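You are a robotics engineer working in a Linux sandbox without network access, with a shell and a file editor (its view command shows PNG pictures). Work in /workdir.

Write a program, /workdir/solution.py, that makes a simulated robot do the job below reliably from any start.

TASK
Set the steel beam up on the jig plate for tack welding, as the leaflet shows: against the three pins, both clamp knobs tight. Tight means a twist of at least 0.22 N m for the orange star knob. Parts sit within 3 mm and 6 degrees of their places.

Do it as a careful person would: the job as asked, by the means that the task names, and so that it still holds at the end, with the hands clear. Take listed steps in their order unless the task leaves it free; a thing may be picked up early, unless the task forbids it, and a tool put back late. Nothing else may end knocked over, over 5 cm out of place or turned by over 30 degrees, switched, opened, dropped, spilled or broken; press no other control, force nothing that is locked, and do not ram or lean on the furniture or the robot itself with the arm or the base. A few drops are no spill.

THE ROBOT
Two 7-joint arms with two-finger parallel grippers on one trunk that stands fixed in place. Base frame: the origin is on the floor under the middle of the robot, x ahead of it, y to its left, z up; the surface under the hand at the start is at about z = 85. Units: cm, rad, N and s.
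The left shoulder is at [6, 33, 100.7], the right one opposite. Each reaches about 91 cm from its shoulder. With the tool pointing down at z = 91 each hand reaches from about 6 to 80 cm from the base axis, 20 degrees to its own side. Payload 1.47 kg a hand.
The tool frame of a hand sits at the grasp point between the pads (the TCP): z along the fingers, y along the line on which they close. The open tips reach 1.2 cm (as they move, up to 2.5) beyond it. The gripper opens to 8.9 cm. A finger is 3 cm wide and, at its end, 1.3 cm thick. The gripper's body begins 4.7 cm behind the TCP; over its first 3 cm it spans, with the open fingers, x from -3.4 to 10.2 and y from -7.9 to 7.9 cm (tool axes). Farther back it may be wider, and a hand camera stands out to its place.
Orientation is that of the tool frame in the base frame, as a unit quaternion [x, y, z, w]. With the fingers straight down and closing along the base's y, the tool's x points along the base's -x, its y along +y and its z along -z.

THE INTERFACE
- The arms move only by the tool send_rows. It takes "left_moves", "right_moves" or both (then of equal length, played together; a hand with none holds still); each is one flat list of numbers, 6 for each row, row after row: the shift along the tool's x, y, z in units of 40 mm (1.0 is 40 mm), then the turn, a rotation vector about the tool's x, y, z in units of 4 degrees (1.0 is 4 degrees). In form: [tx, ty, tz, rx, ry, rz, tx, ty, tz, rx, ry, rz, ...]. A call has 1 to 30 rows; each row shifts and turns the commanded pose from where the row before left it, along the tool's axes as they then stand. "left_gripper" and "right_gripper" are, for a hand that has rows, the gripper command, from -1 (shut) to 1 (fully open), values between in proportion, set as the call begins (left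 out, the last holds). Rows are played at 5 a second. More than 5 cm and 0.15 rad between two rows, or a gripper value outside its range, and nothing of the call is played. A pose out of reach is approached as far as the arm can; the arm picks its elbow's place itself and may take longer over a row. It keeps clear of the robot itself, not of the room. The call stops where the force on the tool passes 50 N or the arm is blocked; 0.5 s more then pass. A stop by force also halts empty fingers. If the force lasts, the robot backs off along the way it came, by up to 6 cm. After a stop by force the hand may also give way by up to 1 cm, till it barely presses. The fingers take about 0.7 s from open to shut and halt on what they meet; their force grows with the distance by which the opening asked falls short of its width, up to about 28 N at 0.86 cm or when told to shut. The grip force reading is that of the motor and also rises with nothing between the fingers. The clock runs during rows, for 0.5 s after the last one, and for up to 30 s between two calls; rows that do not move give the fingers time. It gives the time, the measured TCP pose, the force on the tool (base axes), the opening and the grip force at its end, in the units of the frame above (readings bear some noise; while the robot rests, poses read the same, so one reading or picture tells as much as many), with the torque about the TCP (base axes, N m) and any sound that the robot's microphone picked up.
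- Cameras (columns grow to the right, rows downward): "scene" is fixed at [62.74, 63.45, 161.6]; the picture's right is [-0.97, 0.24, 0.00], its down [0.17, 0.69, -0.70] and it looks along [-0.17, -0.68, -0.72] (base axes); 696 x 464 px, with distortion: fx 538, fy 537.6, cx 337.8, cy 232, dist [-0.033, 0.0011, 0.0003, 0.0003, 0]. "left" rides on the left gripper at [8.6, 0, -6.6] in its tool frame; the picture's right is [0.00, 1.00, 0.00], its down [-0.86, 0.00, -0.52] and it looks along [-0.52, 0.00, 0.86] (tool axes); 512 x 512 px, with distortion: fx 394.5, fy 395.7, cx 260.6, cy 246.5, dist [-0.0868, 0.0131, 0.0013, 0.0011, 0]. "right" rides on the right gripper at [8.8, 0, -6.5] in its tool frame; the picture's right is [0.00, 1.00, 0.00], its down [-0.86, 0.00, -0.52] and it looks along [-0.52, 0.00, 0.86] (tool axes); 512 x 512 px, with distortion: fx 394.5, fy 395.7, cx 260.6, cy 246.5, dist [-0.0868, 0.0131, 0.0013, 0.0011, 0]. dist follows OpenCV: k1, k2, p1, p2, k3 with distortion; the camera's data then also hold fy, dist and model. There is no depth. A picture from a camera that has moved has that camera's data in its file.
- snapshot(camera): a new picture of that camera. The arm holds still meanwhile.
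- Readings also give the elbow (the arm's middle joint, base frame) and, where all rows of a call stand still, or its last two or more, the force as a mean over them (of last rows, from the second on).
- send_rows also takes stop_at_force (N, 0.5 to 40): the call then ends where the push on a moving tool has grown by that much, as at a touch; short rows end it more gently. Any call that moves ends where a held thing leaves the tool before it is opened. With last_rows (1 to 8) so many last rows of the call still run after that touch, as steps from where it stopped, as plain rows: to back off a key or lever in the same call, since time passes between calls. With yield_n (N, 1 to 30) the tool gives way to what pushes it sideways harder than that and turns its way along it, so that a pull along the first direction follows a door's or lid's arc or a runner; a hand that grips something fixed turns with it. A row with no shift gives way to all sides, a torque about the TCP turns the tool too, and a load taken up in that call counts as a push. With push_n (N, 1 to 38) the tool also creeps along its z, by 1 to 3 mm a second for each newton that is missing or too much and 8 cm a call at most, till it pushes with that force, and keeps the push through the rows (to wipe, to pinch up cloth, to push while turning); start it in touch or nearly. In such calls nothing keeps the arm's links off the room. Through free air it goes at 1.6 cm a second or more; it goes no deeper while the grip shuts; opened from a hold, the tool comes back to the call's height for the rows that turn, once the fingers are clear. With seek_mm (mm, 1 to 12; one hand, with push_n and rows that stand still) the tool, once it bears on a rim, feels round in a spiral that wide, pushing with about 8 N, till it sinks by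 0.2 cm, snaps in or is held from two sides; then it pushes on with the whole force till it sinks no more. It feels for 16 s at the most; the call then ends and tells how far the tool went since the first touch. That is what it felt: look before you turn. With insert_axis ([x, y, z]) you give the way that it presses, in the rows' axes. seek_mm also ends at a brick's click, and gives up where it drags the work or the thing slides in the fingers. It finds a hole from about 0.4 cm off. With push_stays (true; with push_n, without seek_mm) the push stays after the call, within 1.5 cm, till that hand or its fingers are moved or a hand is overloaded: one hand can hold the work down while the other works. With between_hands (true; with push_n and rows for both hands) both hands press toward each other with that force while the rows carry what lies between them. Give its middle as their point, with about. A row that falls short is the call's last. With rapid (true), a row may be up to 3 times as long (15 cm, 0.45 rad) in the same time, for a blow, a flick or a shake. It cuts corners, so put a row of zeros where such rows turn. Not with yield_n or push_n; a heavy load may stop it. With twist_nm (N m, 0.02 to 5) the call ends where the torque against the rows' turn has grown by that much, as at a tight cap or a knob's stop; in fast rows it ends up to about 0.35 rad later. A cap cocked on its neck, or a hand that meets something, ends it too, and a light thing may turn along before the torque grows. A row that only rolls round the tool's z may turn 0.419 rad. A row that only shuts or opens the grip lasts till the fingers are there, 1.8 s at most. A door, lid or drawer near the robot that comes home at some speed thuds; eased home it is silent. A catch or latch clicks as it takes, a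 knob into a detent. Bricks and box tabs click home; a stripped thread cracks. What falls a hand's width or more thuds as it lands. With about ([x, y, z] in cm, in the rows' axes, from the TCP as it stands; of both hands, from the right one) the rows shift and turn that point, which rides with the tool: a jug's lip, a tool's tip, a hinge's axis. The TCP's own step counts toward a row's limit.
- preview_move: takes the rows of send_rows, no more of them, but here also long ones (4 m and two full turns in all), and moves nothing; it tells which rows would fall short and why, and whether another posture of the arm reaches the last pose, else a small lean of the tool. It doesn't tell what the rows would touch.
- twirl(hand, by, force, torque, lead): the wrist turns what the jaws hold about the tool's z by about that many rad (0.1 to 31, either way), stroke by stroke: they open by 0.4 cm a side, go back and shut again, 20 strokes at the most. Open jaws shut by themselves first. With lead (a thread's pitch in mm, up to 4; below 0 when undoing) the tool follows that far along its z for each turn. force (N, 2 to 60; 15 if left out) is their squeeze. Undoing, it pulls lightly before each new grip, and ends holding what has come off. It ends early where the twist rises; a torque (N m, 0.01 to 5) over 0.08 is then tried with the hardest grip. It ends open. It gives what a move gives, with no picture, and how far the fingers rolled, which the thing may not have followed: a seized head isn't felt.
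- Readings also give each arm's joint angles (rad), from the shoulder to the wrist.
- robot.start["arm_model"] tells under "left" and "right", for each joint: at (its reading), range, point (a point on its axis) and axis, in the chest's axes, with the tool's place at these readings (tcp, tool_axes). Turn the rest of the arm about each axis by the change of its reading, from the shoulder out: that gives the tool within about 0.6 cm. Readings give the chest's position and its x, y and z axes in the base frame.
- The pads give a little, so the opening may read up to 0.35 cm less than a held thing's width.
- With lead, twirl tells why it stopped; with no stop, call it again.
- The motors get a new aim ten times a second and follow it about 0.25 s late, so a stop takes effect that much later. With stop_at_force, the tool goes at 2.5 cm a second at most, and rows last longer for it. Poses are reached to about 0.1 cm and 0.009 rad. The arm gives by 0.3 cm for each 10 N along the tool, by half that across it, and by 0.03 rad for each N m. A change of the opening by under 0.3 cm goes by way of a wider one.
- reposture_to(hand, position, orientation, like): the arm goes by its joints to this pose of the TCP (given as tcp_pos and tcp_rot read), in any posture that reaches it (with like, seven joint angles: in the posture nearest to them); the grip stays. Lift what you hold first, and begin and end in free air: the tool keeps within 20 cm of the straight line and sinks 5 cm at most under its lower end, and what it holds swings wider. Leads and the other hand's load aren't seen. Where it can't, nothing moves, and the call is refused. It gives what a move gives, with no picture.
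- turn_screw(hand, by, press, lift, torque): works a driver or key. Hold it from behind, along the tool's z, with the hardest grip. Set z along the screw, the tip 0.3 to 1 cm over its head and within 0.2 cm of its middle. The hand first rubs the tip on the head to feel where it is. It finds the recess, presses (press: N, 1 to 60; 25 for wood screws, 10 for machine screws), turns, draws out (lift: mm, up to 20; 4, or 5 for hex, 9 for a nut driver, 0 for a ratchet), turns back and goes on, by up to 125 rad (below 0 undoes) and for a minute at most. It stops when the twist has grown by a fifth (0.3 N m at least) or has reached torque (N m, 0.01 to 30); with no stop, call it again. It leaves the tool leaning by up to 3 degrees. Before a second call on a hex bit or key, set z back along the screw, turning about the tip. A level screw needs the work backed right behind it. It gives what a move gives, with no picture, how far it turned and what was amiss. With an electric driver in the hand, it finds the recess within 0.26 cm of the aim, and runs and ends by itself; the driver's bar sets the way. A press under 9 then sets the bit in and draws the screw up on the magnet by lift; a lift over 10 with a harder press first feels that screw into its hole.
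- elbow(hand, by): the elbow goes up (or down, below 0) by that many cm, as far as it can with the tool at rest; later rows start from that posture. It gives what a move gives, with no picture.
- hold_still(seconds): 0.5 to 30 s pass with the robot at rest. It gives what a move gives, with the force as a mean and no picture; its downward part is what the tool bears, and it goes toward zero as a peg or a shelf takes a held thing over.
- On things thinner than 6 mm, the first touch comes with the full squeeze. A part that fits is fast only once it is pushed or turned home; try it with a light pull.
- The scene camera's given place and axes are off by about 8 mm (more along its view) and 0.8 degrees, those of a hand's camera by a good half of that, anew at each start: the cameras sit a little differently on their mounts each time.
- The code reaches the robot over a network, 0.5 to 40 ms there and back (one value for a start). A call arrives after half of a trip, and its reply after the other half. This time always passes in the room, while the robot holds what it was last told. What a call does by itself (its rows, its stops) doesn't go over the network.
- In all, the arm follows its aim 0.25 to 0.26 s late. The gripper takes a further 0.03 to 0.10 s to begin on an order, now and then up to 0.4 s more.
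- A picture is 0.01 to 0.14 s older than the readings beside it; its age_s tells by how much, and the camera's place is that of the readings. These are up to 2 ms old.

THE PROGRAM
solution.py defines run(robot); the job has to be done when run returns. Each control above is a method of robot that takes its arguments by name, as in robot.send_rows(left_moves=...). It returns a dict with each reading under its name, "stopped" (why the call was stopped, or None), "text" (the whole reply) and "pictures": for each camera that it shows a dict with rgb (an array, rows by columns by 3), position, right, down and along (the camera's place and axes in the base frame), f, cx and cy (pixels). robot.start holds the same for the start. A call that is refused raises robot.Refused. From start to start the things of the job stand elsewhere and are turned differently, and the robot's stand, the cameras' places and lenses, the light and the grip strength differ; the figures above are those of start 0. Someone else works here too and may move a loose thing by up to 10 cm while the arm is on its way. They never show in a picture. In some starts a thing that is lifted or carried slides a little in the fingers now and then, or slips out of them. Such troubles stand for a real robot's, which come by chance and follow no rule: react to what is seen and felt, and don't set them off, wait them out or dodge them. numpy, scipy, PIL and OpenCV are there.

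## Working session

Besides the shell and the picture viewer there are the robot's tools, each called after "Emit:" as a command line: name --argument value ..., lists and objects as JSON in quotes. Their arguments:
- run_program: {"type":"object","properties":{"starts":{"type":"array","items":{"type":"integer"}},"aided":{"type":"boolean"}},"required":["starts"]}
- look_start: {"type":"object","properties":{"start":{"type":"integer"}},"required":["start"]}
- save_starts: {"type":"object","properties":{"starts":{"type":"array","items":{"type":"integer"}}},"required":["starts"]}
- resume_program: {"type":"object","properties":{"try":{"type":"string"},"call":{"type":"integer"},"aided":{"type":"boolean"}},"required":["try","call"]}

Start 0 reads:
time_s: 0.0
left_tcp_pos: [37.77, 10.3, 112.46]
left_tcp_rot: [0.0, 1.0, 0.0, 0.0]
left_force: [0.2, 0.1, 0.2]
left_wrist_torque: [-0.02, 0.01, 0.03]
left_gripper_width: 8.9
left_gripper_force: 0.1
left_joint angles: [0.929, -0.29, -0.253, 1.874, -0.072, 1.548, -2.454]
left_elbow: [5.13, 36.32, 130.09]
right_tcp_pos: [35.2, -17.16, 109.47]
right_tcp_rot: [0.0, 1.0, 0.0, 0.001]
right_force: [0.6, -0.3, -0.2]
right_wrist_torque: [0.03, -0.01, 0.01]
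right_gripper_width: 8.86
right_gripper_force: 0.0
right_joint angles: [1.119, -0.56, -0.445, 2.129, -0.232, 1.529, -2.398]
right_elbow: [2.8, -44.66, 128.07]
chest position: [0.01, 0.01, 100.71]
chest axes: [[1.0, 0.0002, 0.0], [-0.0002, 1.0, 0.0], [0.0, 0.0, 1.0]]
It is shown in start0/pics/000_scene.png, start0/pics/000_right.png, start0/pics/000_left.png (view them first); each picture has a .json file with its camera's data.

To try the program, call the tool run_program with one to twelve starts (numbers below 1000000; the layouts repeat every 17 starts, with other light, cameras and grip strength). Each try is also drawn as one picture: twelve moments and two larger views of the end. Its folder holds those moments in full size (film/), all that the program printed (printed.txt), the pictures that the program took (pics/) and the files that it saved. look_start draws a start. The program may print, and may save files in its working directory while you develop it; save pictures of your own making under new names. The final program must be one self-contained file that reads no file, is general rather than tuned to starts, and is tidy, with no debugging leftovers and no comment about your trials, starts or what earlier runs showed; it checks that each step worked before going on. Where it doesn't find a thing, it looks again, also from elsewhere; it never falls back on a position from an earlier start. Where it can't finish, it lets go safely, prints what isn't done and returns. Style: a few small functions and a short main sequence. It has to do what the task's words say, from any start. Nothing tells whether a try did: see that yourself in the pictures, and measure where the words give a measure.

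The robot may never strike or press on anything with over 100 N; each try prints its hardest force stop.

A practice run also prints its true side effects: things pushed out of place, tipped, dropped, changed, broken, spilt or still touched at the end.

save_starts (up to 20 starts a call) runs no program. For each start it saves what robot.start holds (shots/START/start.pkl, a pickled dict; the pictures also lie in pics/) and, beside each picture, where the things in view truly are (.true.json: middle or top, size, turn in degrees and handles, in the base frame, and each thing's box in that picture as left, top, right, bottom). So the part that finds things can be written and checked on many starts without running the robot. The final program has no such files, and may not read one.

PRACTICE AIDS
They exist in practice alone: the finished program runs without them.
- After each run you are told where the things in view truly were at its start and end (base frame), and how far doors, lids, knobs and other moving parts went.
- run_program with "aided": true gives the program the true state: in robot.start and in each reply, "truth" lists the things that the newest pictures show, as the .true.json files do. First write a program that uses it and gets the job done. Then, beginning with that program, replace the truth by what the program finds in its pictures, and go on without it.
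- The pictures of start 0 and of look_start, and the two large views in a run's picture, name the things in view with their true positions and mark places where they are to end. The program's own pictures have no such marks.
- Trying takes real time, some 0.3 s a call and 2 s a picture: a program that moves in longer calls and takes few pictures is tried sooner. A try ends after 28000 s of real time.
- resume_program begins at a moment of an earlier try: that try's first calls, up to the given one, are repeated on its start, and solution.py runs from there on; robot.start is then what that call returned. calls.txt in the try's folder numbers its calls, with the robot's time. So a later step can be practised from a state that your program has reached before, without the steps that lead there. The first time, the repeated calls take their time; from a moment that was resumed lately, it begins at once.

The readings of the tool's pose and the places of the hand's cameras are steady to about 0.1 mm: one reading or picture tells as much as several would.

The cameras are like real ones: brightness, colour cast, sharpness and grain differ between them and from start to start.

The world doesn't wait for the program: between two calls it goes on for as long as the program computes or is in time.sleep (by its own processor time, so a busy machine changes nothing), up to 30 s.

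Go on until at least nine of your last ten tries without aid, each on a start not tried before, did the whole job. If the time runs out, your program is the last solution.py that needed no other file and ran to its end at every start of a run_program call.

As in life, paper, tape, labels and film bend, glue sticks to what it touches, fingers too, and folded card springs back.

```bash
cd /workdir; ls -laR . | head -50; cat start0/pics/*.json; nproc; free -g; python3 -V
```

```text
.:
total 16
drwxr-xr-x  4 agent agent 4096 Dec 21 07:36 .
drwxr-xr-x 22 root  root  4096 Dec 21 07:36 ..
drwxr-xr-x  2 agent agent 4096 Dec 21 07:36 pics
drwxr-xr-x  3 agent agent 4096 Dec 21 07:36 start0

./pics:
total 8
drwxr-xr-x 2 agent agent 4096 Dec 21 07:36 .
drwxr-xr-x 4 agent agent 4096 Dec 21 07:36 ..

./start0:
total 12
drwxr-xr-x 3 agent agent 4096 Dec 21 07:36 .
drwxr-xr-x 4 agent agent 4096 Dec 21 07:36 ..
drwxr-xr-x 2 agent agent 4096 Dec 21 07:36 pics

./start0/pics:
total 1180
drwxr-xr-x 2 agent agent   4096 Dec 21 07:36 .
drwxr-xr-x 3 agent agent   4096 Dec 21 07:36 ..
-rw-r--r-- 1 agent agent    272 Jan  1  1970 000_left.json
-rw-r--r-- 1 agent agent 340339 Jan  1  1970 000_left.png
-rw-r--r-- 1 agent agent    274 Jan  1  1970 000_right.json
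-rw-r--r-- 1 agent agent 373472 Jan  1  1970 000_right.png
-rw-r--r-- 1 agent agent    270 Jan  1  1970 000_scene.json
-rw-r--r-- 1 agent agent 466665 Jan  1  1970 000_scene.png
{"position": [29.15, 10.35, 119.15], "right": [-0.0005, 1.0, -0.0002], "down": [0.8562, 0.0006, 0.5166], "along": [0.5166, 0.0001, -0.8562], "f": 394.5, "cx": 260.6, "cy": 246.5, "fy": 395.7, "dist": [-0.0868, 0.0131, 0.0013, 0.0011, 0], "model": "radial", "age_s": 0.028}{"position": [26.41, -17.13, 115.87], "right": [-0.0006, 1.0, -0.0008], "down": [0.8555, 0.0009, 0.5178], "along": [0.5178, -0.0004, -0.8555], "f": 394.5, "cx": 260.6, "cy": 246.5, "fy": 395.7, "dist": [-0.0868, 0.0131, 0.0013, 0.0011, 0], "model": "radial", "age_s": 0.041}{"position": [62.74, 63.45, 161.6], "right": [-0.9703, 0.2418, 0.0], "down": [0.173, 0.6942, -0.6986], "along": [-0.169, -0.6779, -0.7155], "f": 538.0, "cx": 337.8, "cy": 232.0, "fy": 537.6, "dist": [-0.033, 0.0011, 0.0003, 0.0003, 0], "model": "radial", "age_s": 0.063}2
               total        used        free      shared  buff/cache   available
Mem:               3           0           3           0           0           3
Swap:              0           0           0
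Python 3.13.15
```

View /workdir/start0/pics/000_scene.png

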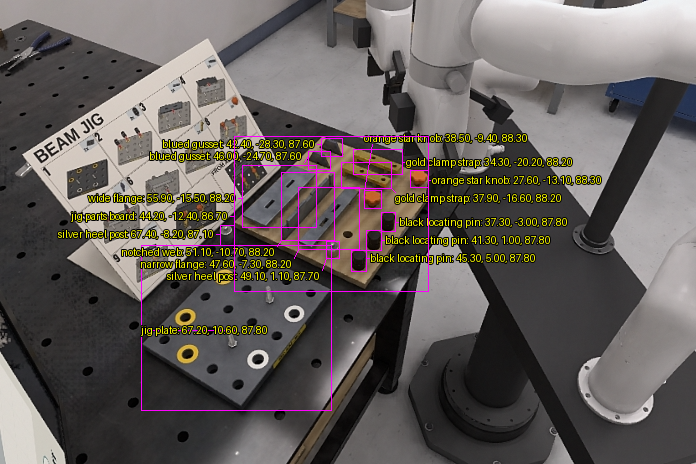

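View /workdir/start0/pics/000_right.png

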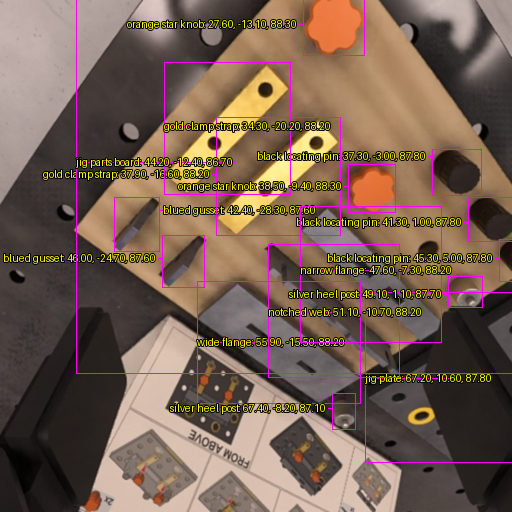

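View /workdir/start0/pics/000_left.png

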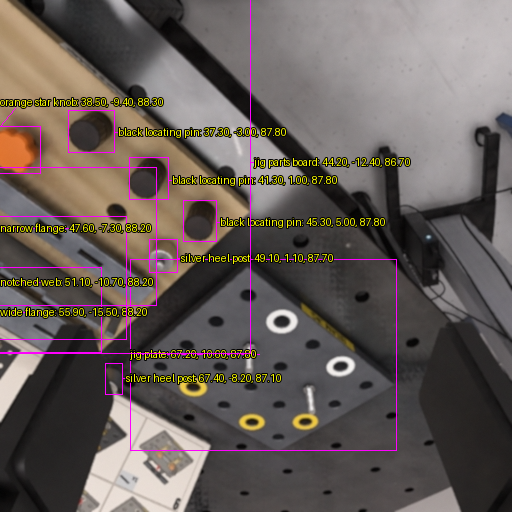

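Emit:
save_starts --starts '[0,1,2,3,4,5,6,7,8,9,10,11,12,13,14,15,16]'

```text
shots/0: start.pkl, pics/000_scene.true.json, pics/000_right.true.json, pics/000_left.true.json
shots/1: start.pkl, pics/000_scene.true.json, pics/000_right.true.json, pics/000_left.true.json
shots/2: start.pkl, pics/000_scene.true.json, pics/000_right.true.json, pics/000_left.true.json
shots/3: start.pkl, pics/000_scene.true.json, pics/000_right.true.json, pics/000_left.true.json
shots/4: start.pkl, pics/000_scene.true.json, pics/000_right.true.json, pics/000_left.true.json
shots/5: start.pkl, pics/000_scene.true.json, pics/000_right.true.json, pics/000_left.true.json
shots/6: start.pkl, pics/000_scene.true.json, pics/000_right.true.json, pics/000_left.true.json
shots/7: start.pkl, pics/000_scene.true.json, pics/000_right.true.json, pics/000_left.true.json
shots/8: start.pkl, pics/000_scene.true.json, pics/000_right.true.json, pics/000_left.true.json
shots/9: start.pkl, pics/000_scene.true.json, pics/000_right.true.json, pics/000_left.true.json
shots/10: start.pkl, pics/000_scene.true.json, pics/000_right.true.json, pics/000_left.true.json
shots/11: start.pkl, pics/000_scene.true.json, pics/000_right.true.json, pics/000_left.true.json
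shots/12: start.pkl, pics/000_scene.true.json, pics/000_right.true.json, pics/000_left.true.json
shots/13: start.pkl, pics/000_scene.true.json, pics/000_right.true.json, pics/000_left.true.json
shots/14: start.pkl, pics/000_scene.true.json, pics/000_right.true.json, pics/000_left.true.json
shots/15: start.pkl, pics/000_scene.true.json, pics/000_right.true.json, pics/000_left.true.json
shots/16: start.pkl, pics/000_scene.true.json, pics/000_right.true.json, pics/000_left.true.json
```

```bash
cd /workdir; ls -R shots | head -40; cat shots/0/pics/*scene.true.json; python3 -c "
import pickle
d=pickle.load(open('shots/0/start.pkl','rb'))
for k,v in d.items():
    if k!='pictures': print(k, v)
print({k:{kk:vv for kk,vv in v.items() if kk!='rgb'} for k,v in d['pictures'].items()})
"; pip list 2>/dev/null
```

```text
shots:
0
1
10
11
12
13
14
15
16
2
3
4
5
6
7
8
9

shots/0:
pics
start.pkl

shots/0/pics:
000_left.json
000_left.png
000_left.true.json
000_right.json
000_right.png
000_right.true.json
000_scene.json
000_scene.png
000_scene.true.json

shots/1:
pics
start.pkl

shots/1/pics:
000_left.json
{"time_s": 0.0, "things": [{"name": "jig plate", "centre": [67.2, 10.6, 87.8], "size": [25.0, 20.0, 5.6], "yaw": -135.0, "tilt": 0, "foot_top_z": [85.0, 90.6], "box": [141, 245, 331, 410]}, {"name": "black locating pin", "centre": [45.3, 5.0, 87.8], "size": [2.5, 2.5, 4.4], "yaw": -135.0, "tilt": 0, "foot_top_z": [85.6, 90.0], "box": [351, 250, 366, 271]}, {"name": "black locating pin", "centre": [41.3, 1.0, 87.8], "size": [2.5, 2.5, 4.4], "yaw": -135.0, "tilt": 0, "foot_top_z": [85.6, 90.0], "box": [366, 230, 381, 250]}, {"name": "black locating pin", "centre": [37.3, -3.0, 87.8], "size": [2.5, 2.5, 4.4], "yaw": -135.0, "tilt": 0, "foot_top_z": [85.6, 90.0], "box": [381, 212, 395,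 231]}, {"name": "wide flange", "centre": [55.9, -15.5, 88.2], "size": [17.4, 5.6, 0.6], "yaw": -135.0, "tilt": 0, "foot_top_z": [87.9, 88.5], "box": [242, 165, 316, 227]}, {"name": "notched web", "centre": [51.1, -10.7, 88.2], "size": [17.4, 0.6, 5.5], "yaw": -135.0, "tilt": 0, "foot_top_z": [85.5, 91.0], "box": [281, 172, 334, 240]}, {"name": "blued gusset", "centre": [46.0, -24.7, 87.6], "size": [5.4, 0.6, 4.4], "yaw": -45.0, "tilt": 0, "foot_top_z": [85.4, 89.8], "box": [308, 151, 330, 169]}, {"name": "blued gusset", "centre": [42.4, -28.3, 87.6], "size": [5.4, 0.6, 4.4], "yaw": -45.0, "tilt": 0, "foot_top_z": [85.4, 89.8], "box": [321, 138, 342, 156]}, {"name": "narrow flange", "centre": [47.6, -7.3, 88.2], "size": [17.4, 2.8, 0.6], "yaw": -135.0, "tilt": 0, "foot_top_z": [87.9, 88.5], "box": [298, 187, 359, 249]}, {"name": "silver heel post", "centre": [49.1, 1.1, 87.7], "size": [2.3, 2.3, 4.2], "yaw": -135.0, "tilt": 0, "foot_top_z": [85.6, 89.8], "box": [326, 241, 339, 258]}, {"name": "gold clamp strap", "centre": [37.9, -16.6, 88.2], "size": [2.2, 10.5, 2.4], "yaw": -135.0, "tilt": 0, "foot_top_z": [87.0, 89.4], "box": [341, 162, 391, 188]}, {"name": "silver heel post", "centre": [67.4, -8.2, 87.1], "size": [2.3, 2.3, 4.2], "yaw": 63.0, "tilt": 0, "foot_top_z": [85.0, 89.2], "box": [220, 225, 234, 245]}, {"name": "gold clamp strap", "centre": [34.3, -20.2, 88.2], "size": [2.2, 10.5, 2.4], "yaw": -135.0, "tilt": 0, "foot_top_z": [87.0, 89.4], "box": [353, 149, 402, 174]}, {"name": "orange star knob", "centre": [38.5, -9.4, 88.3], "size": [3.4, 3.4, 2.6], "yaw": -109.0, "tilt": 0, "foot_top_z": [87.0, 89.6], "box": [364, 190, 381, 208]}, {"name": "orange star knob", "centre": [27.6, -13.1, 88.3], "size": [3.4, 3.4, 2.6], "yaw": -135.0, "tilt": 0, "foot_top_z": [87.0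, 89.6], "box": [410, 170, 428, 187]}, {"name": "jig parts board", "centre": [44.2, -12.4, 86.7], "size": [32.0, 29.0, 3.4], "yaw": -135.0, "tilt": 0, "foot_top_z": [85.0, 88.4], "box": [234, 136, 428, 291]}]}stopped None
text time_s: 0.0
left_tcp_pos: [37.77, 10.3, 112.46]
left_tcp_rot: [0.0, 1.0, 0.0, 0.0]
left_force: [0.2, 0.1, 0.2]
left_wrist_torque: [-0.02, 0.01, 0.03]
left_gripper_width: 8.9
left_gripper_force: 0.1
left_joint angles: [0.929, -0.29, -0.253, 1.874, -0.072, 1.548, -2.454]
left_elbow: [5.13, 36.32, 130.09]
right_tcp_pos: [35.2, -17.16, 109.47]
right_tcp_rot: [0.0, 1.0, 0.0, 0.001]
right_force: [0.6, -0.3, -0.2]
right_wrist_torque: [0.03, -0.01, 0.01]
right_gripper_width: 8.86
right_gripper_force: 0.0
right_joint angles: [1.119, -0.56, -0.445, 2.129, -0.232, 1.529, -2.398]
right_elbow: [2.8, -44.66, 128.07]
chest position: [0.01, 0.01, 100.71]
chest axes: [[1.0, 0.0002, 0.0], [-0.0002, 1.0, 0.0], [0.0, 0.0, 1.0]]
time_s 0.0
left_tcp_pos [37.77, 10.3, 112.46]
left_tcp_rot [0.0, 1.0, 0.0, 0.0]
left_force [0.2, 0.1, 0.2]
left_wrist_torque [-0.02, 0.01, 0.03]
left_gripper_width 8.9
left_gripper_force 0.1
left_joint angles [0.929, -0.29, -0.253, 1.874, -0.072, 1.548, -2.454]
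left_elbow [5.13, 36.32, 130.09]
right_tcp_pos [35.2, -17.16, 109.47]
right_tcp_rot [0.0, 1.0, 0.0, 0.001]
right_force [0.6, -0.3, -0.2]
right_wrist_torque [0.03, -0.01, 0.01]
right_gripper_width 8.86
right_gripper_force 0.0
right_joint angles [1.119, -0.56, -0.445, 2.129, -0.232, 1.529, -2.398]
right_elbow [2.8, -44.66, 128.07]
chest position [0.01, 0.01, 100.71]
chest axes [[1.0, 0.0002, 0.0], [-0.0002, 1.0, 0.0], [0.0, 0.0, 1.0]]
arm_model {'left': {'at': [0.92921, -0.28938, -0.25272, 1.87466, -0.07138, 1.54776, -2.45341], 'range': [[-3.05433, 3.05433], [-2.02458, 2.05949], [-3.05433, 3.05433], [-0.05236, 3.15905], [-3.05433, 3.05433], [-1.65806, 3.10669], [-3.05433, 3.05433]], 'point': [[6.0, 33.0, 0.0], [6.0, 33.0, 0.0], [1.0, 39.7, 28.08], [4.96, 36.58, 29.53], [31.9, 15.15, 36.47], [31.9, 15.15, 36.47], [37.77, 10.32, 26.77]], 'axis': [[0.0, 0.0, -1.0], [0.8011, 0.5985, 0.0], [0.1708, -0.2286, -0.9584], [0.6322, 0.7715, -0.0714], [-0.7722, 0.6349, 0.0231], [0.6351, 0.7724, 0.0], [0.0, 0.0, 1.0]], 'slides': [False, False, False, False, False, False, False], 'tcp': [37.77, 10.32, 11.79], 'tool_axes': [[-1.0, -0.0001, 0.0], [-0.0001, 1.0, 0.0], [0.0, 0.0, -1.0]]}, 'right': {'at': [1.11806, -0.5606, -0.44471, 2.1293, -0.23213, 1.52856, -2.39721], 'range': [[-3.05433, 3.05433], [-2.02458, 2.05949], [-3.05433, 3.05433], [-0.05236, 3.15905], [-3.05433, 3.05433], [-1.65806, 3.10669], [-3.05433, 3.05433]], 'point': [[6.0, -33.0, 0.0], [6.0, -33.0, 0.0], [-0.81, -47.01, 24.82], [2.97, -44.39, 27.34], [29.58, -22.3, 33.44], [29.58, -22.3, 33.44], [35.18, -17.15, 23.75]], 'axis': [[0.0, 0.0, 1.0], [-0.8993, 0.4374, 0.0], [-0.2325, -0.4781, 0.847], [-0.6524, 0.7226, 0.2287], [0.735, 0.6768, -0.0418], [-0.6774, 0.7356, -0.0012], [0.0012, -0.0005, -1.0]], 'slides': [False, False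, False, False, False, False, False], 'tcp': [35.2, -17.16, 8.77], 'tool_axes': [[-1.0, 0.0, -0.0012], [0.0, 1.0, -0.0005], [0.0012, -0.0005, -1.0]]}}
{'scene': {'position': array([ 62.74,  63.45, 161.6 ]), 'right': array([-0.9703,  0.2418,  0.    ]), 'down': array([ 0.173 ,  0.6942, -0.6986]), 'along': array([-0.169 , -0.6779, -0.7155]), 'f': 538.0, 'cx': 337.8, 'cy': 232.0, 'fy': 537.6, 'dist': array([-0.033 ,  0.0011,  0.0003,  0.0003,  0.    ]), 'model': 'radial', 'age_s': 0.063}, 'right': {'position': array([ 26.41, -17.13, 115.87]), 'right': array([-6.e-04,  1.e+00, -8.e-04]), 'down': array([0.8555, 0.0009, 0.5178]), 'along': array([ 5.178e-01, -4.000e-04, -8.555e-01]), 'f': 394.5, 'cx': 260.6, 'cy': 246.5, 'fy': 395.7, 'dist': array([-0.0868,  0.0131,  0.0013,  0.0011,  0.    ]), 'model': 'radial', 'age_s': 0.041}, 'left': {'position': array([ 29.15,  10.35, 119.15]), 'right': array([-5.e-04,  1.e+00, -2.e-04]), 'down': array([8.562e-01, 6.000e-04, 5.166e-01]), 'along': array([ 5.166e-01,  1.000e-04, -8.562e-01]), 'f': 394.5, 'cx': 260.6, 'cy': 246.5, 'fy': 395.7, 'dist': array([-0.0868,  0.0131,  0.0013,  0.0011,  0.    ]), 'model': 'radial', 'age_s': 0.028}}
```

```bash
cd /workdir; python3 -c "
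import pickle, cv2, numpy as np, json
ims=[]
for s in range(17):
    d=pickle.load(open(f'shots/{s}/start.pkl','rb'))
    ims.append(d['pictures']['scene']['rgb'])
    t=json.load(open(f'shots/{s}/pics/000_scene.true.json'))
    print(s, d['left_tcp_pos'], d['right_tcp_pos'], d['pictures']['scene']['position'], d['chest position'])
    for th in t['things']:
        if th['name'] in('jig plate','jig parts board'): print('   ',th['name'],th['centre'],th['size'],th['yaw'],th['foot_top_z'])
ims.append(np.zeros_like(ims[0]))
for k in range(3):
    a=np.vstack([np.hstack(ims[k*6+i*2:k*6+i*2+2]) for i in range(3)])
    cv2.imwrite(f'pics/sheet{k}.png',a[...,::-1])
"; python3 -c "
import cv2, scipy, numpy; print(cv2.__version__, scipy.__version__, numpy.__version__)"; python3 -c "import matplotlib"; python3 -c "import torch"; which gcc cc g++
```

```text
0 [37.77, 10.3, 112.46] [35.2, -17.16, 109.47] [ 62.74  63.45 161.6 ] [0.01, 0.01, 100.71]
    jig plate [67.2, 10.6, 87.8] [25.0, 20.0, 5.6] -135.0 [85.0, 90.6]
    jig parts board [44.2, -12.4, 86.7] [32.0, 29.0, 3.4] -135.0 [85.0, 88.4]
1 [33.37, 20.47, 117.73] [36.72, -13.61, 116.14] [ 71.18  99.   187.5 ] [-0.01, 0.01, 100.69]
    jig plate [69.1, 24.7, 87.8] [25.0, 20.0, 5.6] 106.0 [85.0, 90.6]
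    jig parts board [47.7, -1.8, 86.7] [32.0, 29.0, 3.4] -135.0 [85.0, 88.4]
2 [33.26, 20.67, 111.89] [38.2, -8.48, 118.96] [ 74.23  73.48 159.85] [0.0, 0.02, 100.71]
    jig plate [77.8, 21.2, 87.8] [25.0, 20.0, 5.6] -135.0 [85.0, 90.6]
    jig parts board [54.8, -1.8, 86.7] [32.0, 29.0, 3.4] -135.0 [85.0, 88.4]
3 [32.67, 21.55, 119.65] [36.72, -13.62, 114.46] [ 79.71  82.5  200.18] [-0.0, 0.01, 100.69]
    jig plate [73.7, 21.3, 87.8] [25.0, 20.0, 5.6] -113.0 [85.0, 90.6]
    jig parts board [47.7, -1.8, 86.7] [32.0, 29.0, 3.4] -135.0 [85.0, 88.4]
4 [38.65, 6.33, 112.23] [36.3, -28.7, 114.71] [ 79.86  61.67 147.99] [0.0, -0.0, 100.7]
    jig plate [74.2, 3.5, 87.8] [25.0, 20.0, 5.6] -135.0 [85.0, 90.6]
    jig parts board [51.3, -19.4, 86.7] [32.0, 29.0, 3.4] -135.0 [85.0, 88.4]
5 [36.94, 12.97, 119.08] [35.24, -17.07, 113.65] [ 60.41  75.43 146.66] [-0.0, -0.0, 100.7]
    jig plate [78.0, 17.1, 87.8] [25.0, 20.0, 5.6] 133.0 [85.0, 90.6]
    jig parts board [61.9, -8.8, 86.7] [32.0, 29.0, 3.4] -135.0 [85.0, 88.4]
6 [35.54, 16.47, 109.63] [36.49, -14.19, 118.6] [ 77.42  56.91 167.1 ] [0.01, -0.0, 100.7]
    jig plate [73.9, 14.1, 87.8] [25.0, 20.0, 5.6] 59.0 [85.0, 90.6]
    jig parts board [51.3, -12.4, 86.7] [32.0, 29.0, 3.4] -135.0 [85.0, 88.4]
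7 [39.73, 32.22, 111.3] [38.7, -5.97, 119.0] [ 59.77  92.92 149.41] [-0.01, 0.0, 100.69]
    jig plate [72.3, 33.9, 87.8] [25.0, 20.0, 5.6] 39.0 [85.0, 90.6]
    jig parts board [51.3, 8.8, 86.7] [32.0, 29.0, 3.4] -135.0 [85.0, 88.4]
8 [37.51, 11.14, 120.16] [36.34, -14.6, 118.24] [ 85.18  55.65 164.95] [0.0, -0.0, 100.69]
    jig plate [77.8, 14.2, 87.8] [25.0, 20.0, 5.6] -135.0 [85.0, 90.6]
    jig parts board [54.8, -8.8, 86.7] [32.0, 29.0, 3.4] -135.0 [85.0, 88.4]
9 [33.8, 19.78, 114.49] [37.82, -10.16, 117.29] [ 76.84  83.97 148.53] [-0.0, 0.0, 100.72]
    jig plate [74.8, 19.4, 87.8] [25.0, 20.0, 5.6] 74.0 [85.0, 90.6]
    jig parts board [51.3, -5.3, 86.7] [32.0, 29.0, 3.4] -135.0 [85.0, 88.4]
10 [36.82, 13.37, 119.77] [37.82, -10.18, 110.39] [ 57.9   98.15 184.22] [0.01, -0.01, 100.7]
    jig plate [74.2, 17.7, 87.8] [25.0, 20.0, 5.6] -135.0 [85.0, 90.6]
    jig parts board [51.3, -5.3, 86.7] [32.0, 29.0, 3.4] -135.0 [85.0, 88.4]
11 [37.96, 9.55, 112.62] [40.92, -21.64, 109.76] [ 61.38  61.02 162.63] [-0.0, -0.0, 100.69]
    jig plate [63.6, 14.2, 87.8] [25.0, 20.0, 5.6] -46.0 [85.0, 90.6]
    jig parts board [44.2, -12.4, 86.7] [32.0, 29.0, 3.4] -135.0 [85.0, 88.4]
12 [35.11, 17.34, 110.72] [37.29, -12.01, 116.39] [ 69.43  79.23 154.64] [-0.01, 0.01, 100.71]
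    jig plate [66.7, 26.4, 87.8] [25.0, 20.0, 5.6] -137.0 [85.0, 90.6]
    jig parts board [47.7, -1.8, 86.7] [32.0, 29.0, 3.4] -135.0 [85.0, 88.4]
13 [29.22, 26.08, 118.34] [38.08, -9.14, 111.56] [ 58.94  83.17 155.62] [0.01, 0.01, 100.7]
    jig plate [66.5, 31.9, 87.8] [25.0, 20.0, 5.6] 132.0 [85.0, 90.6]
    jig parts board [47.7, 5.3, 86.7] [32.0, 29.0, 3.4] -135.0 [85.0, 88.4]
14 [34.36, 18.77, 116.2] [38.21, -8.51, 118.63] [ 56.07  77.1  161.7 ] [0.01, 0.01, 100.69]
    jig plate [74.2, 24.7, 87.8] [25.0, 20.0, 5.6] -135.0 [85.0, 90.6]
    jig parts board [51.3, 1.8, 86.7] [32.0, 29.0, 3.4] -135.0 [85.0, 88.4]
15 [40.83, 21.81, 109.43] [37.84, -10.08, 111.33] [ 82.38  64.47 164.46] [-0.0, -0.02, 100.69]
    jig plate [70.7, 21.2, 87.8] [25.0, 20.0, 5.6] -135.0 [85.0, 90.6]
    jig parts board [47.7, -1.8, 86.7] [32.0, 29.0, 3.4] -135.0 [85.0, 88.4]
16 [40.14, 23.07, 110.65] [38.11, -8.96, 110.29] [-19.88  16.32 146.19] [-0.01, -0.01, 100.71]
    jig plate [70.7, 21.2, 87.8] [25.0, 20.0, 5.6] -135.0 [85.0, 90.6]
    jig parts board [47.7, -1.8, 86.7] [32.0, 29.0, 3.4] -135.0 [85.0, 88.4]
4.12.0 1.16.1 2.3.5Traceback (most recent call last):
  File "<string>", line 1, in <module>
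    import matplotlib
ModuleNotFoundError: No module named 'matplotlib'
Traceback (most recent call last):
  File "<string>", line 1, in <module>
    import torch
ModuleNotFoundError: No module named 'torch'
which: no gcc in (/usr/local/sbin:/usr/local/bin:/usr/sbin:/usr/bin:/sbin:/bin)
which: no cc in (/usr/local/sbin:/usr/local/bin:/usr/sbin:/usr/bin:/sbin:/bin)
which: no g++ in (/usr/local/sbin:/usr/local/bin:/usr/sbin:/usr/bin:/sbin:/bin)
```

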